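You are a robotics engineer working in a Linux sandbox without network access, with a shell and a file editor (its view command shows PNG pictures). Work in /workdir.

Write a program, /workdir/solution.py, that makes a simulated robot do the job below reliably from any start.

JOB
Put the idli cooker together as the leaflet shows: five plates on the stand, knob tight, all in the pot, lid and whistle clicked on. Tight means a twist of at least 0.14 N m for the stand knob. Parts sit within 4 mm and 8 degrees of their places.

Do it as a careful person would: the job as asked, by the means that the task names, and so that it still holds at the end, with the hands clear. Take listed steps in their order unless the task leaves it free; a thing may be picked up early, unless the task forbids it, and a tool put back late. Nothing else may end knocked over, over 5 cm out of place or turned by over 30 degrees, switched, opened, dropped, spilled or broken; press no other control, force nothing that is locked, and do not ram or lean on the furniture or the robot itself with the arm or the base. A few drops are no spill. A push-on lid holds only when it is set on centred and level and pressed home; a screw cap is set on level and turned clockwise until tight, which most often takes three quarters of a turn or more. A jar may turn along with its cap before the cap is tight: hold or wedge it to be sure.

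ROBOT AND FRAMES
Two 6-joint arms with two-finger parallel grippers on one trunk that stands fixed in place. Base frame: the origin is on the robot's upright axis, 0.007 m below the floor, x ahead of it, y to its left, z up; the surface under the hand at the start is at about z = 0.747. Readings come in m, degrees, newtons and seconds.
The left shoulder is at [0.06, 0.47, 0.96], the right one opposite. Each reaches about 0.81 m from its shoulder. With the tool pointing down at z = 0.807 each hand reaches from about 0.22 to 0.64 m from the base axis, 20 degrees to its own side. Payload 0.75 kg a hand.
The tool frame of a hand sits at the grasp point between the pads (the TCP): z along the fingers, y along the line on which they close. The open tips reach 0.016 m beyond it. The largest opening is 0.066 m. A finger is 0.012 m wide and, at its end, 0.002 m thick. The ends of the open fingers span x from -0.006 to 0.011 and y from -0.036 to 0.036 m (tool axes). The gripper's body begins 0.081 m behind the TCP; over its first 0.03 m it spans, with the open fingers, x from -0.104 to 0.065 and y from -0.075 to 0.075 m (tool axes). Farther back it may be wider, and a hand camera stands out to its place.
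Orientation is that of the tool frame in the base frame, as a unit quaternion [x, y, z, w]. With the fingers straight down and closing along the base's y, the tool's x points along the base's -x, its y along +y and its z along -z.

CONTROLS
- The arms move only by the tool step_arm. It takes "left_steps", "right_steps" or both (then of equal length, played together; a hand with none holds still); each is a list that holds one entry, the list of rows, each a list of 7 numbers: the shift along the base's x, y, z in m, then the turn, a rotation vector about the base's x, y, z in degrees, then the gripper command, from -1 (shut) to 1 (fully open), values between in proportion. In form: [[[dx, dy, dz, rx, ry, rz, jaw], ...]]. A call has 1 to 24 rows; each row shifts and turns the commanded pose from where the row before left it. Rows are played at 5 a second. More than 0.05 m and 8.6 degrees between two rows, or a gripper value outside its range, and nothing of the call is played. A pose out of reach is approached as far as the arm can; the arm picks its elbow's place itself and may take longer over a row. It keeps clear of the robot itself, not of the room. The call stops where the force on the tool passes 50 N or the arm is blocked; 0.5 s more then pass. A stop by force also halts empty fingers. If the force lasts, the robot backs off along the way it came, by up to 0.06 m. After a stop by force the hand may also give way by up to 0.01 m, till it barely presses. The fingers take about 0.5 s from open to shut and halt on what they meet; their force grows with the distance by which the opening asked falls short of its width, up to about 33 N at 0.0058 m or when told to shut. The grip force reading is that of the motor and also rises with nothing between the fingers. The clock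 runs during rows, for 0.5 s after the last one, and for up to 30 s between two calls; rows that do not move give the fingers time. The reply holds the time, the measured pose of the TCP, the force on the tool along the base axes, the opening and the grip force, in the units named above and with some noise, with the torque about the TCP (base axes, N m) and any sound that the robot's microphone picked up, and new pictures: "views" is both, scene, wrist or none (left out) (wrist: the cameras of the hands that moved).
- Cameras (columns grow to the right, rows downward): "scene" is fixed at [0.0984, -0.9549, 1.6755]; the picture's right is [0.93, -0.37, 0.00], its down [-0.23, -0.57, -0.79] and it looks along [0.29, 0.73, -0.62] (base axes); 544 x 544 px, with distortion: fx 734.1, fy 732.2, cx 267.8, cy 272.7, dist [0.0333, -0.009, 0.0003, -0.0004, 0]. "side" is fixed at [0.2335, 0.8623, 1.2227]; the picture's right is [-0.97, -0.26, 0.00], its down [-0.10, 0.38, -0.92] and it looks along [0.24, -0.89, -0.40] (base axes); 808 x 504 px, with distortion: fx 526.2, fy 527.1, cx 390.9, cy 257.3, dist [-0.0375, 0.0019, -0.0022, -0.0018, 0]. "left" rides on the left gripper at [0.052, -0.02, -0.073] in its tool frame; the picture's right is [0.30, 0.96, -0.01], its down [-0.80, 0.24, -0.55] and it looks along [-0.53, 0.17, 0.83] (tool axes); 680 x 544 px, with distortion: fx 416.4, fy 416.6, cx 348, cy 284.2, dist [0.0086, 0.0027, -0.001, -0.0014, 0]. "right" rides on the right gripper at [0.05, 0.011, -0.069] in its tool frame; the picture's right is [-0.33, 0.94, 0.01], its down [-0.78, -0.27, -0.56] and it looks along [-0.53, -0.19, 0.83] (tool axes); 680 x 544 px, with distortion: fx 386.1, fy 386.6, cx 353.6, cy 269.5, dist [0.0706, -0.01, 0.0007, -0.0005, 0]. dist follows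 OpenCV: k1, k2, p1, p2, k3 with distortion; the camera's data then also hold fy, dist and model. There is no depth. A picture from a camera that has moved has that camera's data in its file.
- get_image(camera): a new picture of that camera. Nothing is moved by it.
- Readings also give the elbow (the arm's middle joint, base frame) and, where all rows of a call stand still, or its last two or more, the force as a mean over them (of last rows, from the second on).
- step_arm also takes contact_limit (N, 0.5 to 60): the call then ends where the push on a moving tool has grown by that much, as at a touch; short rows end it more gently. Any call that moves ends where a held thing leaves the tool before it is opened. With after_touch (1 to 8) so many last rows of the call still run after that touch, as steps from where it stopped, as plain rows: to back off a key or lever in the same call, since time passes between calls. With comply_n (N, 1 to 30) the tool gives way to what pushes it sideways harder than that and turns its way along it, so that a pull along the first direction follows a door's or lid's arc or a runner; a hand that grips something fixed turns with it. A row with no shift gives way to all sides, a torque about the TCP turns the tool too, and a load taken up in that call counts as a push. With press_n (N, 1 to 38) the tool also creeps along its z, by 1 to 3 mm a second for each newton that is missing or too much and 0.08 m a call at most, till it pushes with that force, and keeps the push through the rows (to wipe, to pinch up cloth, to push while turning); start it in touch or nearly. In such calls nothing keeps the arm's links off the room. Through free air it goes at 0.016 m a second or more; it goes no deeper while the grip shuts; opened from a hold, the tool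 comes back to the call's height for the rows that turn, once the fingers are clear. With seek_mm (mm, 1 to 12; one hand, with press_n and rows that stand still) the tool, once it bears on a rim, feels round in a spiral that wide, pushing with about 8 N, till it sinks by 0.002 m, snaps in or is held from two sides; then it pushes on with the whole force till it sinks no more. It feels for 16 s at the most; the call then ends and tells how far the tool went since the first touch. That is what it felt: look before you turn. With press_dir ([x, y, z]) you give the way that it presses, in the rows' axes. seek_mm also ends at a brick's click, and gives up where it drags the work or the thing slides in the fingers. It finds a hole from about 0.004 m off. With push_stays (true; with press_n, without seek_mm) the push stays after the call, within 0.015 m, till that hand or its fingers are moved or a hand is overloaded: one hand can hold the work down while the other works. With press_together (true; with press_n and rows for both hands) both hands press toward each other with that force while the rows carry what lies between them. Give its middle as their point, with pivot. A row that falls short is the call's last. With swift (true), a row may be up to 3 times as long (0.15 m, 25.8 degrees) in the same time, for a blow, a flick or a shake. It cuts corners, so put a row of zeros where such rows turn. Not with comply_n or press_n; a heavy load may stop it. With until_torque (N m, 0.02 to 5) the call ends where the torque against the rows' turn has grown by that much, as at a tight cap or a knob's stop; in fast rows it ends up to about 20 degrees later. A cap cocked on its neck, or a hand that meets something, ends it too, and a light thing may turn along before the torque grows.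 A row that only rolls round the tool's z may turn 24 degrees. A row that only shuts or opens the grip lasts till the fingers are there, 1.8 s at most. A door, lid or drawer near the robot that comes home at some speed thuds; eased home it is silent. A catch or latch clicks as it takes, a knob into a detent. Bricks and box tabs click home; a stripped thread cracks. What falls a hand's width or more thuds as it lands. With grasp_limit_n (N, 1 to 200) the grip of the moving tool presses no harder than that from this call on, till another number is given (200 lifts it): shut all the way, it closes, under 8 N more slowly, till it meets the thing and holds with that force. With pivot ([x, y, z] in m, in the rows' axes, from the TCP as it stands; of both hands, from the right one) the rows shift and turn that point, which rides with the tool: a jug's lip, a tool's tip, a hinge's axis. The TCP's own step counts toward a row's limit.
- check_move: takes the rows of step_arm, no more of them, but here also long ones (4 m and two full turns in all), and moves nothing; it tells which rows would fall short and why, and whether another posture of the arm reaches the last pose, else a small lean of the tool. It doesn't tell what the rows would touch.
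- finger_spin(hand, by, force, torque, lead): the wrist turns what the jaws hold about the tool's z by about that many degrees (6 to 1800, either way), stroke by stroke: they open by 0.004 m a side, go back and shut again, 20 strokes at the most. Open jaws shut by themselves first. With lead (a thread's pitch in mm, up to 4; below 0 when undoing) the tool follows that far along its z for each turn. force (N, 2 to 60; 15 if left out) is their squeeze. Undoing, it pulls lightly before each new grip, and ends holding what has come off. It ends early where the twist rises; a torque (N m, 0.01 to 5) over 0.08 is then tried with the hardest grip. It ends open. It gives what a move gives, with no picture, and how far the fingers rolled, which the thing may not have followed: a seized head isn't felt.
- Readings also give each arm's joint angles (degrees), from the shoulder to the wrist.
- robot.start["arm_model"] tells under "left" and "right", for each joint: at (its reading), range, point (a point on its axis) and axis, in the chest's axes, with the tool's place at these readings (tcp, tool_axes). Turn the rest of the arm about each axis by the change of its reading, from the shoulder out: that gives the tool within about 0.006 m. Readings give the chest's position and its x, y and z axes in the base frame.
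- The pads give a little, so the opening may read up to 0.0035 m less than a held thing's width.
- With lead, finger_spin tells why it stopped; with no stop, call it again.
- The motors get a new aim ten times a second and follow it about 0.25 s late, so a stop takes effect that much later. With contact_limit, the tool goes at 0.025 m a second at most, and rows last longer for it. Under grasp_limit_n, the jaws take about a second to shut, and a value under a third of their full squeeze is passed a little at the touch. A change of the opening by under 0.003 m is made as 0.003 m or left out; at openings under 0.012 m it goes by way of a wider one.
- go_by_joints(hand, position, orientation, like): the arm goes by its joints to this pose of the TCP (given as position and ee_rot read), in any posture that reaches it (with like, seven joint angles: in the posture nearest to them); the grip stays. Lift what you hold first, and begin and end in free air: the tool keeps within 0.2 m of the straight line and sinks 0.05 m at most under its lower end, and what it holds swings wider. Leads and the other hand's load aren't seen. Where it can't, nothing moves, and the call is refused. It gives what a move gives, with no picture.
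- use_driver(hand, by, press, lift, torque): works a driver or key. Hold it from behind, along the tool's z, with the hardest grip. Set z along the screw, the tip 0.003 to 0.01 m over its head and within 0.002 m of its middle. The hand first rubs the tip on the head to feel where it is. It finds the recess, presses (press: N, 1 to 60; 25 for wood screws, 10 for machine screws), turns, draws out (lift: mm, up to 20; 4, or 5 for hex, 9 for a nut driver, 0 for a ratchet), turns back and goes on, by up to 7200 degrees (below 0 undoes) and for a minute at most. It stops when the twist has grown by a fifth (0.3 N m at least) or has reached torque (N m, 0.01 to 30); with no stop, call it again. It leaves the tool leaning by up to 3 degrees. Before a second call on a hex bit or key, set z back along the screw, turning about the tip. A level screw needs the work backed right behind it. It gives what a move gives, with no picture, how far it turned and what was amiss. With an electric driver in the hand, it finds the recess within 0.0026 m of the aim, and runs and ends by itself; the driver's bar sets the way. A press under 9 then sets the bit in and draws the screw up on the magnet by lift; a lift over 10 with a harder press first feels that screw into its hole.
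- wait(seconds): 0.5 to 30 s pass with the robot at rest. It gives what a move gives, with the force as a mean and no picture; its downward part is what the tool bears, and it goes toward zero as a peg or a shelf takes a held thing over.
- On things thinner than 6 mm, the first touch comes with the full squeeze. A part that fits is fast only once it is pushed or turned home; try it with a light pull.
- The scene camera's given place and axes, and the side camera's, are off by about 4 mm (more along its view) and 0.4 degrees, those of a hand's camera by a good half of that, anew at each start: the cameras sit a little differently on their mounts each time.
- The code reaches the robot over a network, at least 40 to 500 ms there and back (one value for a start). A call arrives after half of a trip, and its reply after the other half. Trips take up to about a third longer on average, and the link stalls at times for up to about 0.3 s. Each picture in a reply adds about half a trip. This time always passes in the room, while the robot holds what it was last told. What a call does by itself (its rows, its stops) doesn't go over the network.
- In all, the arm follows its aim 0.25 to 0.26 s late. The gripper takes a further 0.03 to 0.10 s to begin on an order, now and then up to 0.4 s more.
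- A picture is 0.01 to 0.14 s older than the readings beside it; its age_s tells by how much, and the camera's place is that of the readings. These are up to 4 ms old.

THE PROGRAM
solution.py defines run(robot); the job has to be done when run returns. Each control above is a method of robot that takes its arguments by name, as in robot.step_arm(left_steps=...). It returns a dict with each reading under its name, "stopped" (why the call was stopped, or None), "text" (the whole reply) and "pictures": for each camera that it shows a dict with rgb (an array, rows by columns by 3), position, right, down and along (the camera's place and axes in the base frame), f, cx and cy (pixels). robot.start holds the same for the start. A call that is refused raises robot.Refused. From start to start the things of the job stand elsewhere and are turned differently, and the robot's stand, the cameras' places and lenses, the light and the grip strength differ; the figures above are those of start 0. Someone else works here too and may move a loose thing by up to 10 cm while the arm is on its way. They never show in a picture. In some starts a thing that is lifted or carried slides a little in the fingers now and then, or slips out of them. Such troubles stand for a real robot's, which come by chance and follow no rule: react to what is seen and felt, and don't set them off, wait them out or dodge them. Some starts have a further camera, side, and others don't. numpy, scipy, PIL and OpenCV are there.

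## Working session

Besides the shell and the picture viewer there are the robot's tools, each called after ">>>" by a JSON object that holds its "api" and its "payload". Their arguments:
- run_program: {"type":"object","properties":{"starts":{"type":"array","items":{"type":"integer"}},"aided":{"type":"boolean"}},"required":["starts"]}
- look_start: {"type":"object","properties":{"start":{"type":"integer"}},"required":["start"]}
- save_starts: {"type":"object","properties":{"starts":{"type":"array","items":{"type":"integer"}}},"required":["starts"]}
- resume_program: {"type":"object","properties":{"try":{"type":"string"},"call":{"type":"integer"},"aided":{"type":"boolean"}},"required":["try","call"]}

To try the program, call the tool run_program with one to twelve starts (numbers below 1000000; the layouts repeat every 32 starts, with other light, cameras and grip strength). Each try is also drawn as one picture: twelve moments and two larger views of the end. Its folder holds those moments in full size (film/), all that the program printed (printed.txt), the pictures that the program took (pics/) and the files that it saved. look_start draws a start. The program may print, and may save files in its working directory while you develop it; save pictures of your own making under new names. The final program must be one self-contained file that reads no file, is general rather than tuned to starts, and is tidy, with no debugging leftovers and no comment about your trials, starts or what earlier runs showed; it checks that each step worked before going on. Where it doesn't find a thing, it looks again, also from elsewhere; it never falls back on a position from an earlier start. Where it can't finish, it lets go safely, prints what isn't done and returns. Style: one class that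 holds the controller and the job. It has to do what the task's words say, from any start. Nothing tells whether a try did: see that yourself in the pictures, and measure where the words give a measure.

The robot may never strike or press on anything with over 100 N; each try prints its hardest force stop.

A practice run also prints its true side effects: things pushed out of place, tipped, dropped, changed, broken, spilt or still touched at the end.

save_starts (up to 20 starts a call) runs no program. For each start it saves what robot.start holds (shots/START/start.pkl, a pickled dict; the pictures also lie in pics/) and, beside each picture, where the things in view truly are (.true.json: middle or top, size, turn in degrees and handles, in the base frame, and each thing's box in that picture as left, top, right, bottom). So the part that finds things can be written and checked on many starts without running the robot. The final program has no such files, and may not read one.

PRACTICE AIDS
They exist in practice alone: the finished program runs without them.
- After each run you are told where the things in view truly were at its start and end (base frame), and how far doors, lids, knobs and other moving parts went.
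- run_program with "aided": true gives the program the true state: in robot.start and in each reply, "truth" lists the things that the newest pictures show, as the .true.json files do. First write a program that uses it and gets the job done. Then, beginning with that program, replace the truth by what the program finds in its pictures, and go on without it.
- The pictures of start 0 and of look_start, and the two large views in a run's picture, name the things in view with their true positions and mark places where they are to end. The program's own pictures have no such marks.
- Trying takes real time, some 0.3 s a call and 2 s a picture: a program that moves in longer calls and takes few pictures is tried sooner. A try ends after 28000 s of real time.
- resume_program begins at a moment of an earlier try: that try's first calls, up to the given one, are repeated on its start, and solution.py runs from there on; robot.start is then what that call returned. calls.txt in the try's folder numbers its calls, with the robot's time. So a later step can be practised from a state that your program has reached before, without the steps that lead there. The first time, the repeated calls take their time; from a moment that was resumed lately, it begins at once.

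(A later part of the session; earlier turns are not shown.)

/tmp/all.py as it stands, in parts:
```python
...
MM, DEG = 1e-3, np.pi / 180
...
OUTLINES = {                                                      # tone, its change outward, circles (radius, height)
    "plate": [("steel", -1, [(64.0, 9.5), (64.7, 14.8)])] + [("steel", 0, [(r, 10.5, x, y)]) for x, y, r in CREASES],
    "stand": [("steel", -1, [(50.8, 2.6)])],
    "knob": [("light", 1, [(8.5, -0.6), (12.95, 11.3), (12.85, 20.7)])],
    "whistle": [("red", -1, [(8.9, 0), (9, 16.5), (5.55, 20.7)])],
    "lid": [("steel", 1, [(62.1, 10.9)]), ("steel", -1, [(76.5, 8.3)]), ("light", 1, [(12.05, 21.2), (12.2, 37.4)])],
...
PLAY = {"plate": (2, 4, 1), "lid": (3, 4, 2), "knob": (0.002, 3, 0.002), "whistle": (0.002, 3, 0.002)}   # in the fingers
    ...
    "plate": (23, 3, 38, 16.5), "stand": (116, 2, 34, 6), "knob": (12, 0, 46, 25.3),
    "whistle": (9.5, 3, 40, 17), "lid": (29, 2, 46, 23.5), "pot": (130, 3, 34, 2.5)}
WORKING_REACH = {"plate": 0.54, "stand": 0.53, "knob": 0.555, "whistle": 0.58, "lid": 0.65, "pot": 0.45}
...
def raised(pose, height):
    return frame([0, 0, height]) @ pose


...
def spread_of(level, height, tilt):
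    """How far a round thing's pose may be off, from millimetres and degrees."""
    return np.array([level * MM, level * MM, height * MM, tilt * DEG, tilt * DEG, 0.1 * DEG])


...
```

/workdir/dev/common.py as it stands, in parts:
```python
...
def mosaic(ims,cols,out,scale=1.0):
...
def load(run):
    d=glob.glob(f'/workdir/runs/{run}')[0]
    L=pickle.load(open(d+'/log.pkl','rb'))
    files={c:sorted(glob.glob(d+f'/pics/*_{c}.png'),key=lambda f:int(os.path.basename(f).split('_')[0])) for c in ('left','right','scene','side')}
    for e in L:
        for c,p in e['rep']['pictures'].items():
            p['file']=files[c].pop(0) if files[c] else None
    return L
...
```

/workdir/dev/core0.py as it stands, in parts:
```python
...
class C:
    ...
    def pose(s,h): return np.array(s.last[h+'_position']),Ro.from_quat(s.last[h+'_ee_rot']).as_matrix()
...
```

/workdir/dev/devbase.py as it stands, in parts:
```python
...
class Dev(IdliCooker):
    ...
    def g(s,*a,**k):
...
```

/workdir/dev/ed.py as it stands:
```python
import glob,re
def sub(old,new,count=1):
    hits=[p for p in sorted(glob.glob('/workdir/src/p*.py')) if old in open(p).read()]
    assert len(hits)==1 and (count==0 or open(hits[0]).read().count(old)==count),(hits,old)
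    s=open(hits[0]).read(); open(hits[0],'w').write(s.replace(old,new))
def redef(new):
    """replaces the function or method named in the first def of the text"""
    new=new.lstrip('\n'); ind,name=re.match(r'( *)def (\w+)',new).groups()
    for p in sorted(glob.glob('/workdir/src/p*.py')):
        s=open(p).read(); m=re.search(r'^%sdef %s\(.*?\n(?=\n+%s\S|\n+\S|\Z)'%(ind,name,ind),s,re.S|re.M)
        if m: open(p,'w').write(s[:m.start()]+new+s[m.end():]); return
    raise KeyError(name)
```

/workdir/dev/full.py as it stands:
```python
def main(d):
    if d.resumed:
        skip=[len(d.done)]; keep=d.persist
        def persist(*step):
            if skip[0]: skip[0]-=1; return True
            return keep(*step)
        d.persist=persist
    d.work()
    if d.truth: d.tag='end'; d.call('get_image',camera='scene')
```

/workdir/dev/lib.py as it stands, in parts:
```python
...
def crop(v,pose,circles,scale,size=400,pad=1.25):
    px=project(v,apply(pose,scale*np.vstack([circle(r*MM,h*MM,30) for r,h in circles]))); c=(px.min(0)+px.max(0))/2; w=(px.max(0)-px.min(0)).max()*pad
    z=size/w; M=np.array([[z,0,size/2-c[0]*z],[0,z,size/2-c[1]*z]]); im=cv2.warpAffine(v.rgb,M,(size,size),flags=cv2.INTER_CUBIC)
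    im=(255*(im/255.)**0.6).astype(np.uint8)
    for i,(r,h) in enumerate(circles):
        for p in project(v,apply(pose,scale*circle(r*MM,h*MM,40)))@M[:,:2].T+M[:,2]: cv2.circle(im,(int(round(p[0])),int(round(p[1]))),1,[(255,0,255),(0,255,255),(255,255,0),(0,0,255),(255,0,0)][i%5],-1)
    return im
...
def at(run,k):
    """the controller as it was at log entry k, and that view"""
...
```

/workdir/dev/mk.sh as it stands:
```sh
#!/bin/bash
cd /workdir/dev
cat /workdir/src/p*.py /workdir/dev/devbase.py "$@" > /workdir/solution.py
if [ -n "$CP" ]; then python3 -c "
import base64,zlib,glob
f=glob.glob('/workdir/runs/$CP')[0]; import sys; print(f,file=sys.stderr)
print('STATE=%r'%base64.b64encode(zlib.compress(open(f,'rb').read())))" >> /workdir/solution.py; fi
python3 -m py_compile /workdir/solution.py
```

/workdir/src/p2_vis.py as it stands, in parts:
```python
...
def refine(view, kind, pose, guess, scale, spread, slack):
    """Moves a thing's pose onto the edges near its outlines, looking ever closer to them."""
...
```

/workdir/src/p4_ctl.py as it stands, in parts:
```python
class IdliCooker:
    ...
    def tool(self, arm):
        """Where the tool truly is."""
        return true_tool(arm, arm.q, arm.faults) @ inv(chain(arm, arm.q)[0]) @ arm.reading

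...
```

```bash
cd /workdir/dev; python3 - <<'EOF'
from ed import *
sub('"pot": (130, 3, 34, 2.5)}','"pot": (130, 3, 34, 3.2)}')
EOF
cat > t6.py <<'EOF'
from lib import *
import sys
kind=sys.argv[1]; ims=[]
for run in [os.path.basename(r) for a in sys.argv[2:] for r in sorted(glob.glob('/workdir/runs/%s*'%a))]:
    L=load(run); ks=[k for k,e in enumerate(L) if any(s['held']==kind for s in e.get('state',{}).values())]
    for k in sorted({ks[0],ks[-1]}) if ks else []:
        d,v=at(run,k); g=d.tool(v.arm)@v.arm.grip
        F=[refine(v,kind,raised(g,-s*MM),raised(g,-s*MM),d.scale,spread_of(*PLAY[kind]),3*MM) for s in (0,4,8,12)]
        print(run[1:3]+'s'+run[9:],k,' '.join('%.1f/n%d/%.2f'%((f.pose[2,3]-g[2,3])*1e3,f.count,f.share) if f else '-' for f in F))
        v.rgb=np.where(cv2.morphologyEx(v.clear,cv2.MORPH_GRADIENT,np.ones((2,2)))[...,None]>0,np.uint8([255,255,0]),v.rgb)
        ims.append(crop(v,g,OUTLINES[kind][-1][2],d.scale,220,1.8))
mosaic(ims[:6],6,'m0.png')
EOF
python3 t6.py knob 024_start[345]; python3 t6.py lid 024_start[345]; python3 t6.py whistle 024
```

```text
24s3 533 -0.1/n30/0.71 -0.2/n32/0.76 -8.6/n3/0.06 -11.1/n8/0.16
24s3 536 0.6/n36/0.88 0.5/n35/0.85 -11.7/n8/0.16 -11.9/n9/0.18
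24s4 636 -1.1/n18/0.41 -1.3/n24/0.55 -1.4/n17/0.39 -6.6/n12/0.26
24s4 639 -0.7/n17/0.38 -0.7/n15/0.33 -8.4/n9/0.19 -13.7/n7/0.14
24s5 382 -0.9/n36/0.68 -1.0/n33/0.62 -1.1/n35/0.66 -13.0/n10/0.17
24s5 385 0.6/n29/0.57 0.4/n32/0.63 -7.8/n18/0.33 -10.5/n11/0.20
24s3 858 0.6/n113/0.86 0.3/n88/0.65 -8.5/n24/0.16 -9.8/n16/0.11
24s3 903 0.1/n89/0.79 -0.2/n85/0.74 -7.7/n26/0.20 -12.7/n26/0.18
24s4 1101 0.2/n81/0.87 0.2/n81/0.87 -12.8/n36/0.32 -17.6/n34/0.30
24s4 1150 0.2/n62/0.77 -4.4/n43/0.49 -5.0/n25/0.29 -12.6/n17/0.17
24s5 698 -0.5/n88/0.68 -1.3/n63/0.48 -7.7/n41/0.30 -10.3/n32/0.22
24s5 701 0.2/n89/0.68 -1.8/n55/0.41 -8.8/n32/0.23 -10.3/n33/0.23
24s3 87 0.2/n31/0.78 0.2/n32/0.80 - -
24s3 945 0.3/n26/0.79 0.4/n29/0.88 0.4/n26/0.79 -
24s4 1190 -2.6/n26/0.96 -2.6/n24/0.89 -2.7/n26/0.96 -
24s4 1194 -0.6/n22/0.81 -0.6/n21/0.78 -0.6/n18/0.67 -
24s5 536 -1.1/n37/0.86 -1.1/n34/0.79 -1.4/n34/0.79 -14.5/n10/0.18
24s5 750 0.1/n26/0.54 0.1/n32/0.67 -0.0/n28/0.58 -
24s6 809 -2.3/n44/0.75 -2.3/n41/0.69 -2.3/n42/0.71 -11.3/n13/0.21
24s6 812 -0.4/n43/0.72 -0.5/n43/0.72 -0.4/n42/0.70 -14.4/n12/0.18
24s7 604 -0.9/n41/0.76 -0.9/n41/0.76 -1.0/n44/0.81 -12.3/n8/0.13
```

View /workdir/dev/m0.png

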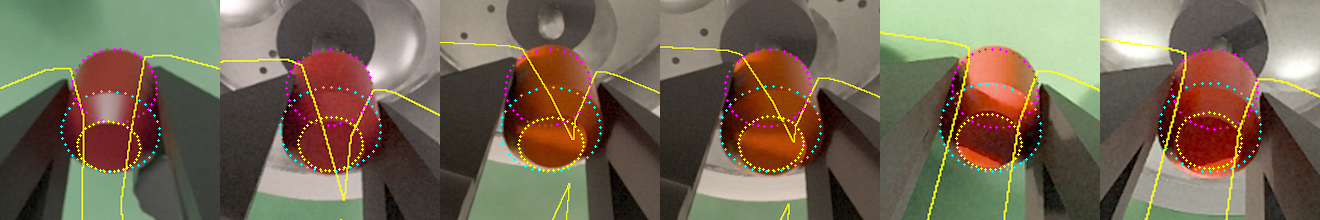

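```bash
cd /workdir/dev; ./mk.sh full.py; cp -r ../src /workdir/dev/src_026
```

```text
(no output)
```

>>> {"api": "run_program", "payload": {"starts": [8,9,10,11,12,13,14,15,16,17,18,19], "aided": true}}

```text
start 8: the program ran to its end; ended at 1438 s after 732 calls; force stops 36, the hardest at 73 N; side effects: idli pot is still touched; picture: runs/026_start8/film.png
truly, at the start (base frame, m): idli pot middle [0.545, -0.043, 0.831], turned -97.0 degrees; idli stand middle [0.402, 0.066, 0.822], turned -99.0 degrees; idli plate middle [0.325, 0.248, 0.769], turned 27.0 degrees; idli plate middle [0.28, 0.433, 0.769], turned -163.0 degrees; idli plate middle [0.514, 0.266, 0.769], turned 156.0 degrees; idli plate middle [0.465, 0.454, 0.769], turned -161.0 degrees; idli plate middle [0.546, 0.121, 0.769], turned -105.0 degrees; stand knob middle [0.286, 0.136, 0.765], turned 179.0 degrees; idli pot lid middle [0.383, -0.093, 0.779], turned -2.0 degrees; whistle middle [0.285, 0.075, 0.764], turned 28.0 degrees; green board middle [0.432, 0.162, 0.748], turned -83.0 degrees
truly, at the end (base frame, m): idli pot middle [0.251, -0.023, 0.835], turned -78.0 degrees; idli stand middle [0.44, 0.426, 0.822], turned 94.0 degrees; idli plate middle [0.44, 0.426, 0.842], turned 149.0 degrees; idli plate middle [0.44, 0.426, 0.862], turned -152.0 degrees; idli plate middle [0.44, 0.426, 0.821], turned 89.0 degrees; idli plate middle [0.44, 0.426, 0.78], turned -30.0 degrees; idli plate middle [0.44, 0.426, 0.8], turned 29.0 degrees; stand knob middle [0.44, 0.426, 0.89], turned -38.0 degrees; idli pot lid middle [0.385, -0.095, 0.779], turned -2.0 degrees; whistle middle [0.529, 0.202, 0.764], turned 58.0 degrees; green board middle [0.432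, 0.162, 0.748], turned -83.0 degrees; napkin middle [0.569, 0.675, 0.757], its own corners [[0.552, 0.623, 0.743], [0.503, 0.712, 0.765], [0.517, 0.7, 0.756], [0.643, 0.619, 0.743]], 29% lying open
truly, parts that move: yellow sweet box right side turns from 90 (shut) to 0 (open) degrees: 0 at the start, 0 to 0 on the way, 0 at the end; yellow sweet box right back ear turns from 90 (shut) to 0 (open) degrees: 0 at the start, 0 to 0 on the way, 0 at the end; yellow sweet box right front ear turns from 90 (shut) to 0 (open) degrees: -0 at the start, -0 to -0 on the way, -0 at the end; yellow sweet box right lid wing turns from 90 (shut) to 0 (open) degrees: 0 at the start, 0 to 0 on the way, 0 at the end; yellow sweet box inner wall turns from 90 (shut) to 0 (open) degrees: 0 at the start, 0 to 0 on the way, 0 at the end; yellow sweet box front wall turns from 90 (shut) to 0 (open) degrees: -0 at the start, -0 to -0 on the way, -0 at the end; yellow sweet box wall top turns from 90 (shut) to 0 (open) degrees: -0 at the start, -0 to -0 on the way, -0 at the end
Setback: the arm was stopped on its way.
Setback: the arm was stopped on its way.
Setback: the arm was stopped on its way.
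Setback: the arm was stopped on its way.
Setback: the arm was stopped on its way.
Setback: the arm was stopped on its way.
Setback: the arm was stopped on its way.
Setback: the arm was stopped on its way.
Setback: the arm was stopped on its way.
Setback: the arm was stopped on its way.
Setback: the arm was stopped on its way.
Setback: the arm was stopped on its way.
Setback: the arm was stopped on its way.
Setback: the arm was stopped on its way.
Setback: the arm was stopped on its way.
Setback: the arm was stopped on its way.
Setback: the arm was stopped on its way.
Setback: the arm was stopped on its way.
Setback: the arm was stopped on its way.
Setback: the arm was stopped on its way.
Setback: the arm was stopped on its way.
Not done: all in the pot, lid clicked on, whistle clicked on.

start 9: the program ran to its end; ended at 1570 s after 953 calls; force stops 0; side effects: none; picture: runs/026_start9/film.png
truly, at the start (base frame, m): idli pot middle [0.529, -0.241, 0.824], turned 70.0 degrees; idli stand middle [0.424, -0.021, 0.815], turned 164.0 degrees; idli plate middle [0.373, 0.111, 0.765], turned 92.0 degrees; idli plate middle [0.358, 0.374, 0.757], turned -60.0 degrees; idli plate middle [0.52, 0.175, 0.765], turned -86.0 degrees; idli plate middle [0.566, 0.309, 0.765], turned -91.0 degrees; idli plate middle [0.561, -0.005, 0.764], turned -139.0 degrees; stand knob middle [0.292, 0.027, 0.761], turned -77.0 degrees; idli pot lid middle [0.312, -0.241, 0.774], turned 150.0 degrees; whistle middle [0.357, 0.234, 0.76], turned 84.0 degrees; green board middle [0.456, 0.03, 0.743], turned -93.0 degrees
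truly, at the end (base frame, m): idli pot middle [0.344, 0.11, 0.824], turned 75.0 degrees; idli stand middle [0.345, 0.109, 0.819], turned -14.0 degrees; idli plate middle [0.346, 0.11, 0.838], turned -104.0 degrees; idli plate middle [0.345, 0.11, 0.858], turned -45.0 degrees; idli plate middle [0.345, 0.109, 0.779], turned 77.0 degrees; idli plate middle [0.345, 0.11, 0.818], turned -164.0 degrees; idli plate middle [0.345, 0.11, 0.799], turned 137.0 degrees; stand knob middle [0.345, 0.109, 0.884], turned -39.0 degrees; idli pot lid middle [0.344, 0.11, 0.917], turned 165.0 degrees; whistle middle [0.344, 0.11, 0.941], turned 159.0 degrees; yellow sweet box right front ear middle [0.505, -0.435, 0.739], turned to -0.0 degrees (shut 90.0, open 0.0); yellow sweet box right side middle [0.499, -0.537, 0.739], turned to 0.0 degrees (shut 90.0, open 0.0); yellow sweet box right back ear middle [0.493, -0.635, 0.739], turned to 0.0 degrees (shut 90.0, open 0.0); yellow sweet box front wall middle [0.618, -0.444, 0.739], turned to -0.0 degrees (shut 90.0, open 0.0); yellow sweet box wall top middle [0.62, -0.419, 0.739], turned to -0.0 degrees (shut 90.0, open 0.0); yellow sweet box middle [0.613, -0.544, 0.739], turned 177.0 degrees
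truly, parts that move: yellow sweet box right front ear turns from 90 (shut) to 0 (open) degrees: -0 at the start, -0 to -0 on the way, -0 at the end; yellow sweet box right side turns from 90 (shut) to 0 (open) degrees: 0 at the start, 0 to 0 on the way, 0 at the end; yellow sweet box right back ear turns from 90 (shut) to 0 (open) degrees: 0 at the start, 0 to 0 on the way, 0 at the end; yellow sweet box front wall turns from 90 (shut) to 0 (open) degrees: -0 at the start, -0 to -0 on the way, -0 at the end; yellow sweet box wall top turns from 90 (shut) to 0 (open) degrees: -0 at the start, -0 to -0 on the way, -0 at the end; yellow sweet box inner wall turns from 90 (shut) to 0 (open) degrees: 0 at the start, 0 to 0 on the way, 0 at the end
Setback: the stand has moved.
The idli cooker is put together.

start 10: the program ran to its end; ended at 1414 s after 836 calls; force stops 0; side effects: none; picture: runs/026_start10/film.png
truly, at the start (base frame, m): idli pot middle [0.525, -0.099, 0.829], turned -104.0 degrees; idli stand middle [0.371, 0.087, 0.82], turned -54.0 degrees; idli plate middle [0.368, 0.219, 0.768], turned 99.0 degrees; idli plate middle [0.315, 0.465, 0.762], turned -68.0 degrees; idli plate middle [0.506, 0.265, 0.768], turned 176.0 degrees; idli plate middle [0.519, 0.416, 0.768], turned 6.0 degrees; idli plate middle [0.557, 0.075, 0.768], turned -111.0 degrees; stand knob middle [0.281, 0.125, 0.764], turned 25.0 degrees; idli pot lid middle [0.341, -0.117, 0.778], turned 46.0 degrees; whistle middle [0.267, 0.046, 0.764], turned 74.0 degrees; green board middle [0.431, 0.128, 0.747], turned -89.0 degrees; yellow sweet box right front ear middle [0.512, -0.332, 0.743], turned to -0.0 degrees (shut 90.0, open 0.0); mango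 sweet middle [0.685, -0.112, 0.787], turned 93.0 degrees; mango sweet middle [0.681, -0.176, 0.787], turned 90.0 degrees; yellow sweet box inner wall middle [0.625, -0.282, 0.743], turned to 0.0 degrees (shut 90.0, open 0.0)
truly, at the end (base frame, m): idli pot middle [0.347, 0.167, 0.829], turned -72.0 degrees; idli stand middle [0.349, 0.167, 0.824], turned 145.0 degrees; idli plate middle [0.349, 0.167, 0.783], turned -71.0 degrees; idli plate middle [0.348, 0.167, 0.863], turned 168.0 degrees; idli plate middle [0.349, 0.166, 0.823], turned 48.0 degrees; idli plate middle [0.348, 0.167, 0.843], turned 108.0 degrees; idli plate middle [0.348, 0.167, 0.803], turned -11.0 degrees; stand knob middle [0.349, 0.167, 0.889], turned 80.0 degrees; idli pot lid middle [0.347, 0.167, 0.922], turned 61.0 degrees; whistle middle [0.347, 0.167, 0.946], turned 148.0 degrees; yellow sweet box right side middle [0.513, -0.434, 0.743], turned to 0.0 degrees (shut 90.0, open 0.0); yellow sweet box right back ear middle [0.514, -0.533, 0.743], turned to 0.0 degrees (shut 90.0, open 0.0); yellow sweet box right front ear middle [0.512, -0.332, 0.743], turned to -0.0 degrees (shut 90.0, open 0.0); yellow sweet box right lid wing middle [0.525, -0.63, 0.743], turned to 0.0 degrees (shut 90.0, open 0.0); yellow sweet box middle [0.627, -0.433, 0.743], turned -179.0 degrees; yellow sweet box back wall middle [0.628, -0.532, 0.743], turned to -0.0 degrees (shut 90.0, open 0.0)
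truly, parts that move: yellow sweet box right front ear turns from 90 (shut) to 0 (open) degrees: -0 at the start, -0 to -0 on the way, -0 at the end; yellow sweet box inner wall turns from 90 (shut) to 0 (open) degrees: 0 at the start, 0 to 0 on the way, 0 at the end; yellow sweet box right side turns from 90 (shut) to 0 (open) degrees: 0 at the start, 0 to 0 on the way, 0 at the end; yellow sweet box right back ear turns from 90 (shut) to 0 (open) degrees: 0 at the start, 0 to 0 on the way, 0 at the end; yellow sweet box right lid wing turns from 90 (shut) to 0 (open) degrees: 0 at the start, 0 to 0 on the way, 0 at the end; yellow sweet box back wall turns from 90 (shut) to 0 (open) degrees: -0 at the start, -0 to -0 on the way, -0 at the end; yellow sweet box wall top turns from 90 (shut) to 0 (open) degrees: -0 at the start, -0 to -0 on the way, -0 at the end; yellow sweet box front wall turns from 90 (shut) to 0 (open) degrees: -0 at the start, -0 to -0 on the way, -0 at the end
Setback: the stand has moved.
The idli cooker is put together.

start 11: the program ran to its end; ended at 828 s after 440 calls; force stops 0; side effects: none; picture: runs/026_start11/film.png
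truly, at the start (base frame, m): idli pot middle [0.566, -0.228, 0.822], turned -89.0 degrees; idli stand middle [0.41, -0.107, 0.813], turned 35.0 degrees; idli plate middle [0.4, 0.14, 0.76], turned 65.0 degrees; idli plate middle [0.431, 0.298, 0.76], turned 139.0 degrees; idli plate middle [0.583, 0.102, 0.76], turned 143.0 degrees; idli plate middle [0.608, 0.259, 0.76], turned -155.0 degrees; idli plate middle [0.599, -0.049, 0.76], turned -124.0 degrees; stand knob middle [0.305, 0.047, 0.756], turned 49.0 degrees; idli pot lid middle [0.337, -0.284, 0.77], turned 124.0 degrees; whistle middle [0.329, -0.025, 0.755], turned -57.0 degrees; green board middle [0.48, 0.007, 0.739], turned -96.0 degrees; yellow sweet box right front ear middle [0.506, -0.46, 0.734], turned to -0.0 degrees (shut 90.0, open 0.0); mango sweet middle [0.692, -0.324, 0.791], turned 83.0 degrees; mango sweet middle [0.704, -0.261, 0.777], turned 86.0 degrees; yellow sweet box inner wall middle [0.625, -0.423, 0.734], turned to 0.0 degrees (shut 90.0, open 0.0)
truly, at the end (base frame, m): idli pot middle [0.548, -0.204, 0.822], turned -89.0 degrees; idli stand middle [0.451, 0.293, 0.813], turned 65.0 degrees; idli plate middle [0.401, 0.14, 0.76], turned 65.0 degrees; idli plate middle [0.451, 0.293, 0.771], turned -120.0 degrees; idli plate middle [0.583, 0.102, 0.76], turned 143.0 degrees; idli plate middle [0.609, 0.259, 0.76], turned -155.0 degrees; idli plate middle [0.599, -0.049, 0.76], turned -124.0 degrees; stand knob middle [0.305, 0.047, 0.756], turned 49.0 degrees; idli pot lid middle [0.337, -0.284, 0.77], turned 124.0 degrees; whistle middle [0.329, -0.025, 0.755], turned -57.0 degrees; yellow sweet box right front ear middle [0.506, -0.46, 0.734], turned to -0.0 degrees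 (shut 90.0, open 0.0); yellow sweet box right side middle [0.495, -0.561, 0.734], turned to 0.0 degrees (shut 90.0, open 0.0); yellow sweet box right back ear middle [0.484, -0.659, 0.734], turned to 0.0 degrees (shut 90.0, open 0.0); yellow sweet box front wall middle [0.619, -0.474, 0.734], turned to -0.0 degrees (shut 90.0, open 0.0); yellow sweet box wall top middle [0.622, -0.449, 0.734], turned to -0.0 degrees (shut 90.0, open 0.0); yellow sweet box inner wall middle [0.625, -0.423, 0.734], turned to 0.0 degrees (shut 90.0, open 0.0)
truly, parts that move: yellow sweet box right front ear turns from 90 (shut) to 0 (open) degrees: -0 at the start, -0 to -0 on the way, -0 at the end; yellow sweet box inner wall turns from 90 (shut) to 0 (open) degrees: 0 at the start, 0 to 0 on the way, 0 at the end; yellow sweet box right side turns from 90 (shut) to 0 (open) degrees: 0 at the start, 0 to 0 on the way, 0 at the end; yellow sweet box right back ear turns from 90 (shut) to 0 (open) degrees: 0 at the start, 0 to 0 on the way, 0 at the end; yellow sweet box front wall turns from 90 (shut) to 0 (open) degrees: -0 at the start, -0 to -0 on the way, -0 at the end; yellow sweet box wall top turns from 90 (shut) to 0 (open) degrees: -0 at the start, -0 to -0 on the way, -0 at the end
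Setback: the plate can't be taken to the stand.
Setback: the plate can't be taken to the stand.
Setback: the plate can't be taken to the stand.
Setback: the plate can't be taken to the stand.
Setback: the plate can't be taken to the stand.
Setback: the plate can't be taken to the stand.
Setback: the plate can't be taken to the stand.
Not done: plate 2 on the stand, plate 3 on the stand, plate 4 on the stand, plate 5 on the stand, knob tight, all in the pot, lid clicked on, whistle clicked on.

start 12: the program ran to its end; ended at 3417 s after 1890 calls; force stops 3, the hardest at 50 N; side effects: none; picture: runs/026_start12/film.png
truly, at the start (base frame, m): idli pot middle [0.577, -0.206, 0.831], turned -93.0 degrees; idli stand middle [0.426, -0.019, 0.821], turned -69.0 degrees; idli plate middle [0.42, 0.127, 0.769], turned -66.0 degrees; idli plate middle [0.437, 0.288, 0.769], turned -48.0 degrees; idli plate middle [0.579, 0.118, 0.769], turned 94.0 degrees; idli plate middle [0.58, 0.3, 0.769], turned -49.0 degrees; idli plate middle [0.591, -0.024, 0.769], turned -65.0 degrees; stand knob middle [0.344, 0.051, 0.765], turned -7.0 degrees; idli pot lid middle [0.389, -0.162, 0.779], turned 106.0 degrees; whistle middle [0.403, -0.301, 0.764], turned 174.0 degrees; green board middle [0.483, 0.024, 0.748], turned -95.0 degrees; yellow sweet box right front ear middle [0.528, -0.419, 0.743], turned to -0.0 degrees (shut 90.0, open 0.0); mango sweet middle [0.721, -0.215, 0.799], turned 87.0 degrees; mango sweet middle [0.711, -0.278, 0.787], turned 85.0 degrees; yellow sweet box inner wall middle [0.646, -0.379, 0.743], turned to 0.0 degrees (shut 90.0, open 0.0); yellow sweet box wall top middle [0.644, -0.404, 0.743], turned to -0.0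 degrees (shut 90.0, open 0.0)
truly, at the end (base frame, m): idli pot middle [0.383, 0.155, 0.831], turned -49.0 degrees; idli stand middle [0.383, 0.155, 0.825], turned 138.0 degrees; idli plate middle [0.383, 0.155, 0.865], turned 12.0 degrees; idli plate middle [0.384, 0.155, 0.783], turned 145.0 degrees; idli plate middle [0.383, 0.155, 0.824], turned -95.0 degrees; idli plate middle [0.383, 0.155, 0.845], turned -28.0 degrees; idli plate middle [0.383, 0.155, 0.804], turned -154.0 degrees; stand knob middle [0.383, 0.155, 0.892], turned 53.0 degrees; idli pot lid middle [0.383, 0.155, 0.925], turned 136.0 degrees; whistle middle [0.557, 0.234, 0.764], turned 170.0 degrees; yellow sweet box right side middle [0.52, -0.52, 0.743], turned to 0.0 degrees (shut 90.0, open 0.0); yellow sweet box right front ear middle [0.528, -0.419, 0.743], turned to -0.0 degrees (shut 90.0, open 0.0); yellow sweet box right back ear middle [0.512, -0.618, 0.743], turned to 0.0 degrees (shut 90.0, open 0.0); yellow sweet box middle [0.634, -0.529, 0.743], turned 175.0 degrees; yellow sweet box front wall middle [0.642, -0.43, 0.743], turned to -0.0 degrees (shut 90.0, open 0.0); yellow sweet box right lid wing middle [0.514, -0.716, 0.743], turned to 0.0 degrees (shut 90.0, open 0.0)
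truly, parts that move: yellow sweet box right front ear turns from 90 (shut) to 0 (open) degrees: -0 at the start, -0 to -0 on the way, -0 at the end; yellow sweet box inner wall turns from 90 (shut) to 0 (open) degrees: 0 at the start, 0 to 0 on the way, 0 at the end; yellow sweet box wall top turns from 90 (shut) to 0 (open) degrees: -0 at the start, -0 to -0 on the way, -0 at the end; yellow sweet box right side turns from 90 (shut) to 0 (open) degrees: 0 at the start, 0 to 0 on the way, 0 at the end; yellow sweet box right back ear turns from 90 (shut) to 0 (open) degrees: 0 at the start, 0 to 0 on the way, 0 at the end; yellow sweet box front wall turns from 90 (shut) to 0 (open) degrees: -0 at the start, -0 to -0 on the way, -0 at the end; yellow sweet box right lid wing turns from 90 (shut) to 0 (open) degrees: 0 at the start, 0 to 0 on the way, 0 at the end
Setback: the whistle doesn't click on.
Setback: the whistle doesn't click on.
Setback: the whistle doesn't click on.
Setback: the whistle doesn't click on.
Setback: the whistle doesn't click on.
Setback: the whistle doesn't click on.
Setback: the whistle doesn't click on.
Not done: whistle clicked on.

start 13: the program ran to its end; ended at 1738 s after 753 calls; force stops 28, the hardest at 50 N; side effects: idli pot is still touched; picture: runs/026_start13/film.png
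truly, at the start (base frame, m): idli pot middle [0.601, -0.077, 0.822], turned -80.0 degrees; idli stand middle [0.467, 0.105, 0.813], turned -98.0 degrees; idli plate middle [0.423, 0.297, 0.761], turned 82.0 degrees; idli plate middle [0.431, 0.426, 0.761], turned 160.0 degrees; idli plate middle [0.586, 0.285, 0.761], turned 27.0 degrees; idli plate middle [0.621, 0.428, 0.761], turned 157.0 degrees; idli plate middle [0.599, 0.123, 0.761], turned 37.0 degrees; stand knob middle [0.332, 0.286, 0.746], turned 156.0 degrees; idli pot lid middle [0.387, -0.125, 0.771], turned 8.0 degrees; whistle middle [0.38, 0.13, 0.757], turned -179.0 degrees; green board middle [0.51, 0.171, 0.74], turned -93.0 degrees
truly, at the end (base frame, m): idli pot middle [0.374, 0.071, 0.854], turned -65.0 degrees; idli stand middle [0.451, 0.467, 0.813], turned -165.0 degrees; idli plate middle [0.45, 0.466, 0.852], turned -67.0 degrees; idli plate middle [0.451, 0.466, 0.772], turned 54.0 degrees; idli plate middle [0.451, 0.466, 0.832], turned -127.0 degrees; idli plate middle [0.45, 0.467, 0.812], turned 173.0 degrees; idli plate middle [0.451, 0.467, 0.792], turned 113.0 degrees; stand knob middle [0.451, 0.467, 0.879], turned -118.0 degrees; idli pot lid middle [0.387, -0.125, 0.771], turned 8.0 degrees; whistle middle [0.581, 0.321, 0.757], turned -148.0 degrees; green board middle [0.51, 0.172, 0.74], turned -93.0 degrees
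truly, parts that move: yellow sweet box right back ear turns from 90 (shut) to 0 (open) degrees: 0 at the start, 0 to 0 on the way, 0 at the end; yellow sweet box right side turns from 90 (shut) to 0 (open) degrees: 0 at the start, 0 to 0 on the way, 0 at the end; yellow sweet box right lid wing turns from 90 (shut) to 0 (open) degrees: 0 at the start, 0 to 0 on the way, 0 at the end; yellow sweet box right front ear turns from 90 (shut) to 0 (open) degrees: -0 at the start, -0 to -0 on the way, -0 at the end; yellow sweet box inner wall turns from 90 (shut) to 0 (open) degrees: 0 at the start, 0 to 0 on the way, 0 at the end; yellow sweet box wall top turns from 90 (shut) to 0 (open) degrees: -0 at the start, -0 to -0 on the way, -0 at the end; yellow sweet box front wall turns from 90 (shut) to 0 (open) degrees: -0 at the start, -0 to -0 on the way, -0 at the end
Setback: something is in the hand's way.
Setback: the arm was stopped on its way.
Setback: the arm was stopped on its way.
Setback: the arm was stopped on its way.
Setback: the arm was stopped on its way.
Setback: the arm was stopped on its way.
Setback: the arm was stopped on its way.
Setback: the arm was stopped on its way.
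Setback: something is in the hand's way.
Setback: the arm was stopped on its way.
Setback: the arm was stopped on its way.
Setback: the arm was stopped on its way.
Setback: the arm was stopped on its way.
Setback: the arm was stopped on its way.
Setback: the arm was stopped on its way.
Setback: the arm was stopped on its way.
Setback: the arm was stopped on its way.
Setback: the arm was stopped on its way.
Setback: the arm was stopped on its way.
Setback: the arm was stopped on its way.
Setback: the arm was stopped on its way.
Setback: the arm was stopped on its way.
Not done: all in the pot, lid clicked on, whistle clicked on.

start 14: the program ran to its end; ended at 1553 s after 896 calls; force stops 0; side effects: none; picture: runs/026_start14/film.png
truly, at the start (base frame, m): idli pot middle [0.563, -0.048, 0.83], turned -76.0 degrees; idli stand middle [0.419, 0.115, 0.821], turned -69.0 degrees; idli plate middle [0.373, 0.26, 0.771], turned 67.0 degrees; idli plate middle [0.333, 0.414, 0.771], turned -83.0 degrees; idli plate middle [0.512, 0.283, 0.771], turned 12.0 degrees; idli plate middle [0.483, 0.449, 0.771], turned -155.0 degrees; idli plate middle [0.563, 0.152, 0.771], turned 50.0 degrees; stand knob middle [0.313, 0.138, 0.767], turned -57.0 degrees; idli pot lid middle [0.348, -0.094, 0.781], turned 112.0 degrees; whistle middle [0.394, 0.023, 0.767], turned -2.0 degrees; green board middle [0.448, 0.18, 0.751], turned -85.0 degrees
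truly, at the end (base frame, m): idli pot middle [0.362, 0.18, 0.83], turned -17.0 degrees; idli stand middle [0.362, 0.18, 0.825], turned 108.0 degrees; idli plate middle [0.362, 0.181, 0.844], turned 162.0 degrees; idli plate middle [0.362, 0.181, 0.863], turned -138.0 degrees; idli plate middle [0.362, 0.181, 0.824], turned 102.0 degrees; idli plate middle [0.362, 0.18, 0.785], turned -18.0 degrees; idli plate middle [0.362, 0.181, 0.805], turned 42.0 degrees; stand knob middle [0.362, 0.18, 0.889], turned -115.0 degrees; idli pot lid middle [0.362, 0.18, 0.921], turned 128.0 degrees; whistle middle [0.362, 0.18, 0.944], turned 14.0 degrees; yellow sweet box right back ear middle [0.582, -0.472, 0.746], turned to 0.0 degrees (shut 90.0, open 0.0); yellow sweet box right side middle [0.573, -0.374, 0.746], turned to 0.0 degrees (shut 90.0, open 0.0); yellow sweet box right lid wing middle [0.6, -0.569, 0.746], turned to 0.0 degrees (shut 90.0, open 0.0); green board middle [0.448, 0.18, 0.751], turned -85.0 degrees; yellow sweet box right front ear middle [0.564, -0.273, 0.746], turned to -0.0 degrees (shut 90.0, open 0.0)
truly, parts that move: yellow sweet box right back ear turns from 90 (shut) to 0 (open) degrees: 0 at the start, 0 to 0 on the way, 0 at the end; yellow sweet box right side turns from 90 (shut) to 0 (open) degrees: 0 at the start, 0 to 0 on the way, 0 at the end; yellow sweet box right lid wing turns from 90 (shut) to 0 (open) degrees: 0 at the start, 0 to 0 on the way, 0 at the end; yellow sweet box right front ear turns from 90 (shut) to 0 (open) degrees: -0 at the start, -0 to -0 on the way, -0 at the end; yellow sweet box inner wall turns from 90 (shut) to 0 (open) degrees: 0 at the start, 0 to 0 on the way, 0 at the end; yellow sweet box wall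 top turns from 90 (shut) to 0 (open) degrees: -0 at the start, -0 to -0 on the way, -0 at the end; yellow sweet box front wall turns from 90 (shut) to 0 (open) degrees: -0 at the start, -0 to -0 on the way, -0 at the end
Setback: the pot slipped out of the fingers.
The idli cooker is put together.

start 15: the program ran to its end; ended at 1664 s after 870 calls; force stops 0; side effects: none; picture: runs/026_start15/film.png
truly, at the start (base frame, m): idli pot middle [0.595, -0.088, 0.835], turned -84.0 degrees; idli stand middle [0.448, 0.115, 0.826], turned -70.0 degrees; idli plate middle [0.391, 0.24, 0.776], turned 140.0 degrees; idli plate middle [0.314, 0.445, 0.776], turned -122.0 degrees; idli plate middle [0.531, 0.261, 0.776], turned 136.0 degrees; idli plate middle [0.513, 0.433, 0.776], turned 7.0 degrees; idli plate middle [0.571, 0.12, 0.776], turned -14.0 degrees; stand knob middle [0.474, 0.011, 0.772], turned -26.0 degrees; idli pot lid middle [0.39, -0.129, 0.786], turned -14.0 degrees; whistle middle [0.361, 0.04, 0.772], turned -111.0 degrees; green board middle [0.474, 0.145, 0.756], turned -84.0 degrees; yellow sweet box right front ear middle [0.595, -0.307, 0.751], turned to -0.0 degrees (shut 90.0, open 0.0)
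truly, at the end (base frame, m): idli pot middle [0.353, 0.158, 0.835], turned -51.0 degrees; idli stand middle [0.352, 0.158, 0.83], turned -94.0 degrees; idli plate middle [0.353, 0.158, 0.849], turned -174.0 degrees; idli plate middle [0.353, 0.158, 0.868], turned -171.0 degrees; idli plate middle [0.353, 0.158, 0.81], turned 13.0 degrees; idli plate middle [0.353, 0.158, 0.829], turned 52.0 degrees; idli plate middle [0.353, 0.158, 0.79], turned -72.0 degrees; stand knob middle [0.352, 0.158, 0.894], turned 166.0 degrees; idli pot lid middle [0.353, 0.158, 0.926], turned 0.0 degrees; whistle middle [0.353, 0.158, 0.95], turned -101.0 degrees; yellow sweet box right side middle [0.605, -0.408, 0.751], turned to 0.0 degrees (shut 90.0, open 0.0); yellow sweet box right back ear middle [0.615, -0.507, 0.751], turned to 0.0 degrees (shut 90.0, open 0.0); yellow sweet box right front ear middle [0.595, -0.307, 0.751], turned to -0.0 degrees (shut 90.0, open 0.0); yellow sweet box right lid wing middle [0.634, -0.603, 0.751], turned to 0.0 degrees (shut 90.0, open 0.0)
truly, parts that move: yellow sweet box right front ear turns from 90 (shut) to 0 (open) degrees: -0 at the start, -0 to -0 on the way, -0 at the end; yellow sweet box right side turns from 90 (shut) to 0 (open) degrees: 0 at the start, 0 to 0 on the way, 0 at the end; yellow sweet box right back ear turns from 90 (shut) to 0 (open) degrees: 0 at the start, 0 to 0 on the way, 0 at the end; yellow sweet box right lid wing turns from 90 (shut) to 0 (open) degrees: 0 at the start, 0 to 0 on the way, 0 at the end; yellow sweet box inner wall turns from 90 (shut) to 0 (open) degrees: 0 at the start, 0 to 0 on the way, 0 at the end; yellow sweet box wall top turns from 90 (shut) to 0 (open) degrees: -0 at the start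, -0 to -0 on the way, -0 at the end; yellow sweet box front wall turns from 90 (shut) to 0 (open) degrees: -0 at the start, -0 to -0 on the way, -0 at the end
Setback: the stand slipped out of the fingers.
Setback: something is in the hand's way.
The idli cooker is put together.

start 16: the program ran to its end; ended at 1527 s after 837 calls; force stops 0; side effects: none; picture: runs/026_start16/film.png
truly, at the start (base frame, m): idli pot middle [0.568, -0.051, 0.822], turned -103.0 degrees; idli stand middle [0.411, 0.135, 0.813], turned 14.0 degrees; idli plate middle [0.363, 0.293, 0.76], turned -8.0 degrees; idli plate middle [0.297, 0.431, 0.76], turned 160.0 degrees; idli plate middle [0.525, 0.297, 0.76], turned 108.0 degrees; idli plate middle [0.523, 0.441, 0.76], turned 1.0 degrees; idli plate middle [0.57, 0.143, 0.76], turned -148.0 degrees; stand knob middle [0.299, 0.03, 0.756], turned -158.0 degrees; idli pot lid middle [0.37, -0.093, 0.77], turned -90.0 degrees; whistle middle [0.342, 0.024, 0.755], turned -87.0 degrees; green board middle [0.448, 0.166, 0.739], turned -87.0 degrees
truly, at the end (base frame, m): idli pot middle [0.337, 0.147, 0.822], turned -77.0 degrees; idli stand middle [0.338, 0.147, 0.817], turned 163.0 degrees; idli plate middle [0.338, 0.147, 0.836], turned -77.0 degrees; idli plate middle [0.338, 0.147, 0.857], turned -17.0 degrees; idli plate middle [0.338, 0.147, 0.816], turned -137.0 degrees; idli plate middle [0.337, 0.147, 0.775], turned 104.0 degrees; idli plate middle [0.338, 0.147, 0.795], turned 164.0 degrees; stand knob middle [0.338, 0.147, 0.884], turned -62.0 degrees; idli pot lid middle [0.337, 0.147, 0.917], turned -90.0 degrees; whistle middle [0.337, 0.147, 0.942], turned -58.0 degrees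; yellow sweet box right back ear middle [0.554, -0.492, 0.735], turned to 0.0 degrees (shut 90.0, open 0.0); yellow sweet box right side middle [0.55, -0.393, 0.735], turned to 0.0 degrees (shut 90.0, open 0.0); yellow sweet box right front ear middle [0.545, -0.292, 0.735], turned to -0.0 degrees (shut 90.0, open 0.0); yellow sweet box right lid wing middle [0.568, -0.589, 0.735], turned to 0.0 degrees (shut 90.0, open 0.0)
truly, parts that move: yellow sweet box right back ear turns from 90 (shut) to 0 (open) degrees: 0 at the start, 0 to 0 on the way, 0 at the end; yellow sweet box right side turns from 90 (shut) to 0 (open) degrees: 0 at the start, 0 to 0 on the way, 0 at the end; yellow sweet box right lid wing turns from 90 (shut) to 0 (open) degrees: 0 at the start, 0 to 0 on the way, 0 at the end; yellow sweet box right front ear turns from 90 (shut) to 0 (open) degrees: -0 at the start, -0 to -0 on the way, -0 at the end; yellow sweet box inner wall turns from 90 (shut) to 0 (open) degrees: 0 at the start, 0 to 0 on the way, 0 at the end; yellow sweet box wall top turns from 90 (shut) to 0 (open) degrees: -0 at the start, -0 to -0 on the way, -0 at the end; yellow sweet box front wall turns from 90 (shut) to 0 (open) degrees: -0 at the start, -0 to -0 on the way, -0 at the end
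The idli cooker is put together.

start 17: the program ran to its end; ended at 1492 s after 890 calls; force stops 0; side effects: none; picture: runs/026_start17/film.png
truly, at the start (base frame, m): idli pot middle [0.574, -0.169, 0.831], turned -86.0 degrees; idli stand middle [0.407, 0.008, 0.822], turned -33.0 degrees; idli plate middle [0.362, 0.13, 0.772], turned 155.0 degrees; idli plate middle [0.341, 0.333, 0.772], turned 87.0 degrees; idli plate middle [0.535, 0.148, 0.772], turned 19.0 degrees; idli plate middle [0.544, 0.293, 0.772], turned 34.0 degrees; idli plate middle [0.581, 0.017, 0.772], turned 106.0 degrees; stand knob middle [0.409, -0.084, 0.768], turned 60.0 degrees; idli pot lid middle [0.385, -0.182, 0.782], turned 98.0 degrees; whistle middle [0.287, 0.114, 0.768], turned 56.0 degrees; green board middle [0.46, 0.04, 0.752], turned -89.0 degrees
truly, at the end (base frame, m): idli pot middle [0.348, 0.246, 0.831], turned 0.0 degrees; idli stand middle [0.348, 0.246, 0.826], turned -32.0 degrees; idli plate middle [0.348, 0.246, 0.844], turned -180.0 degrees; idli plate middle [0.348, 0.246, 0.864], turned -120.0 degrees; idli plate middle [0.348, 0.246, 0.825], turned 122.0 degrees; idli plate middle [0.348, 0.246, 0.786], turned 2.0 degrees; idli plate middle [0.348, 0.246, 0.806], turned 63.0 degrees; stand knob middle [0.348, 0.246, 0.89], turned 82.0 degrees; idli pot lid middle [0.348, 0.246, 0.921], turned 128.0 degrees; whistle middle [0.348, 0.246, 0.945], turned 145.0 degrees; yellow sweet box right front ear middle [0.561, -0.439, 0.747], turned to -0.0 degrees (shut 90.0, open 0.0); yellow sweet box right side middle [0.566, -0.54, 0.747], turned to 0.0 degrees (shut 90.0, open 0.0); napkin middle [0.635, 0.521, 0.761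], its own corners [[0.614, 0.471, 0.746], [0.571, 0.562, 0.769], [0.585, 0.549, 0.76], [0.705, 0.46, 0.746]], 29% lying open; yellow sweet box right back ear middle [0.572, -0.639, 0.747], turned to 0.0 degrees (shut 90.0, open 0.0)
truly, parts that move: yellow sweet box right front ear turns from 90 (shut) to 0 (open) degrees: -0 at the start, -0 to -0 on the way, -0 at the end; yellow sweet box right side turns from 90 (shut) to 0 (open) degrees: 0 at the start, 0 to 0 on the way, 0 at the end; yellow sweet box right back ear turns from 90 (shut) to 0 (open) degrees: 0 at the start, 0 to 0 on the way, 0 at the end; yellow sweet box inner wall turns from 90 (shut) to 0 (open) degrees: 0 at the start, 0 to 0 on the way, 0 at the end; yellow sweet box front wall turns from 90 (shut) to 0 (open) degrees: -0 at the start, -0 to -0 on the way, -0 at the end; yellow sweet box wall top turns from 90 (shut) to 0 (open) degrees: -0 at the start, -0 to -0 on the way, -0 at the end
The idli cooker is put together.

start 18: the program ran to its end; ended at 1598 s after 813 calls; force stops 0; side effects: none; picture: runs/026_start18/film.png
truly, at the start (base frame, m): idli pot middle [0.61, -0.151, 0.832], turned 76.0 degrees; idli stand middle [0.443, 0.115, 0.823], turned 30.0 degrees; idli plate middle [0.41, 0.254, 0.77], turned 133.0 degrees; idli plate middle [0.354, 0.394, 0.77], turned 90.0 degrees; idli plate middle [0.574, 0.245, 0.77], turned 60.0 degrees; idli plate middle [0.576, 0.425, 0.77], turned -103.0 degrees; idli plate middle [0.578, 0.102, 0.77], turned 46.0 degrees; stand knob middle [0.306, 0.004, 0.755], turned -45.0 degrees; idli pot lid middle [0.391, -0.099, 0.78], turned -6.0 degrees; whistle middle [0.416, 0.013, 0.765], turned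 62.0 degrees; green board middle [0.485, 0.132, 0.749], turned -88.0 degrees
truly, at the end (base frame, m): idli pot middle [0.375, 0.169, 0.832], turned 117.0 degrees; idli stand middle [0.375, 0.169, 0.826], turned -153.0 degrees; idli plate middle [0.375, 0.169, 0.785], turned -63.0 degrees; idli plate middle [0.375, 0.169, 0.866], turned 178.0 degrees; idli plate middle [0.374, 0.17, 0.826], turned 58.0 degrees; idli plate middle [0.374, 0.17, 0.846], turned 118.0 degrees; idli plate middle [0.374, 0.169, 0.805], turned -2.0 degrees; stand knob middle [0.375, 0.169, 0.894], turned 11.0 degrees; idli pot lid middle [0.375, 0.169, 0.927], turned 9.0 degrees; whistle middle [0.375, 0.169, 0.951], turned 160.0 degrees; yellow sweet box right side middle [0.595, -0.417, 0.745], turned to 0.0 degrees (shut 90.0, open 0.0); yellow sweet box right back ear middle [0.602, -0.515, 0.745], turned to 0.0 degrees (shut 90.0, open 0.0); yellow sweet box right front ear middle [0.589, -0.315, 0.745], turned to -0.0 degrees (shut 90.0, open 0.0); yellow sweet box right lid wing middle [0.618, -0.612, 0.745], turned to 0.0 degrees (shut 90.0, open 0.0)
truly, parts that move: yellow sweet box right side turns from 90 (shut) to 0 (open) degrees: 0 at the start, 0 to 0 on the way, 0 at the end; yellow sweet box right back ear turns from 90 (shut) to 0 (open) degrees: 0 at the start, 0 to 0 on the way, 0 at the end; yellow sweet box right front ear turns from 90 (shut) to 0 (open) degrees: -0 at the start, -0 to -0 on the way, -0 at the end; yellow sweet box right lid wing turns from 90 (shut) to 0 (open) degrees: 0 at the start, 0 to 0 on the way, 0 at the end; yellow sweet box inner wall turns from 90 (shut) to 0 (open) degrees: 0 at the start, 0 to 0 on the way, 0 at the end; yellow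 sweet box wall top turns from 90 (shut) to 0 (open) degrees: -0 at the start, -0 to -0 on the way, -0 at the end; yellow sweet box front wall turns from 90 (shut) to 0 (open) degrees: -0 at the start, -0 to -0 on the way, -0 at the end
The idli cooker is put together.

start 19: the program ran to its end; ended at 1511 s after 767 calls; force stops 27, the hardest at 58 N; side effects: idli pot is still touched; picture: runs/026_start19/film.png
truly, at the start (base frame, m): idli pot middle [0.571, 0.013, 0.832], turned -96.0 degrees; idli stand middle [0.421, 0.193, 0.823], turned -167.0 degrees; idli plate middle [0.385, 0.349, 0.771], turned -170.0 degrees; idli plate middle [0.305, 0.59, 0.764], turned 59.0 degrees; idli plate middle [0.54, 0.366, 0.771], turned -164.0 degrees; idli plate middle [0.517, 0.551, 0.771], turned 2.0 degrees; idli plate middle [0.555, 0.225, 0.771], turned -75.0 degrees; stand knob middle [0.266, 0.306, 0.755], turned -103.0 degrees; idli pot lid middle [0.377, -0.103, 0.778], turned 157.0 degrees; whistle middle [0.37, 0.131, 0.766], turned -4.0 degrees; yellow sweet box right front ear middle [0.568, -0.204, 0.745], turned to -0.0 degrees (shut 90.0, open 0.0); green board middle [0.457, 0.25, 0.749], turned -86.0 degrees; mango sweet middle [0.726, -0.037, 0.789], turned 94.0 degrees; mango sweet middle [0.726, 0.027, 0.789], turned 96.0 degrees; yellow sweet box inner wall middle [0.678, -0.147, 0.745], turned to 0.0 degrees (shut 90.0, open 0.0)
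truly, at the end (base frame, m): idli pot middle [0.375, 0.174, 0.875], turned -68.0 degrees; idli stand middle [0.526, 0.293, 0.823], turned 178.0 degrees; idli plate middle [0.526, 0.293, 0.842], turned -18.0 degrees; idli plate middle [0.526, 0.293, 0.863], turned 43.0 degrees; idli plate middle [0.526, 0.293, 0.781], turned 164.0 degrees; idli plate middle [0.526, 0.293, 0.822], turned -77.0 degrees; idli plate middle [0.527, 0.293, 0.802], turned -136.0 degrees; stand knob middle [0.526, 0.293, 0.89], turned 35.0 degrees; idli pot lid middle [0.376, -0.105, 0.778], turned 157.0 degrees; whistle middle [0.457, 0.434, 0.766], turned -19.0 degrees; green board middle [0.457, 0.25, 0.749], turned -86.0 degrees; mango sweet middle [0.726, 0.027, 0.789], turned 96.0 degrees; mango sweet middle [0.726, -0.037, 0.789], turned 94.0 degrees; yellow sweet box right front ear middle [0.568, -0.204, 0.745], turned to -0.0 degrees (shut 90.0, open 0.0); mango sweet middle [0.796, 0.033, 0.789], turned 95.0 degrees; mango sweet middle [0.799, -0.031, 0.789], turned 94.0 degrees
truly, parts that move: yellow sweet box right front ear turns from 90 (shut) to 0 (open) degrees: -0 at the start, -0 to -0 on the way, -0 at the end; yellow sweet box inner wall turns from 90 (shut) to 0 (open) degrees: 0 at the start, 0 to 0 on the way, 0 at the end; yellow sweet box right side turns from 90 (shut) to 0 (open) degrees: 0 at the start, 0 to 0 on the way, 0 at the end; yellow sweet box right back ear turns from 90 (shut) to 0 (open) degrees: 0 at the start, 0 to 0 on the way, 0 at the end; yellow sweet box right lid wing turns from 90 (shut) to 0 (open) degrees: 0 at the start, 0 to 0 on the way, 0 at the end; yellow sweet box wall top turns from 90 (shut) to 0 (open) degrees: -0 at the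 start, -0 to -0 on the way, -0 at the end; yellow sweet box front wall turns from 90 (shut) to 0 (open) degrees: -0 at the start, -0 to -0 on the way, -0 at the end
Setback: the arm was stopped on its way.
Setback: the arm was stopped on its way.
Setback: the arm was stopped on its way.
Setback: the arm was stopped on its way.
Setback: the arm was stopped on its way.
Setback: the arm was stopped on its way.
Setback: the arm was stopped on its way.
Setback: the arm was stopped on its way.
Setback: the arm was stopped on its way.
Setback: the arm was stopped on its way.
Setback: the arm was stopped on its way.
Setback: the arm was stopped on its way.
Setback: the arm was stopped on its way.
Setback: the arm was stopped on its way.
Setback: the arm was stopped on its way.
Setback: the arm was stopped on its way.
Setback: the arm was stopped on its way.
Setback: the arm was stopped on its way.
Setback: the arm was stopped on its way.
Setback: the arm was stopped on its way.
Setback: the arm was stopped on its way.
Not done: all in the pot, lid clicked on, whistle clicked on.
```

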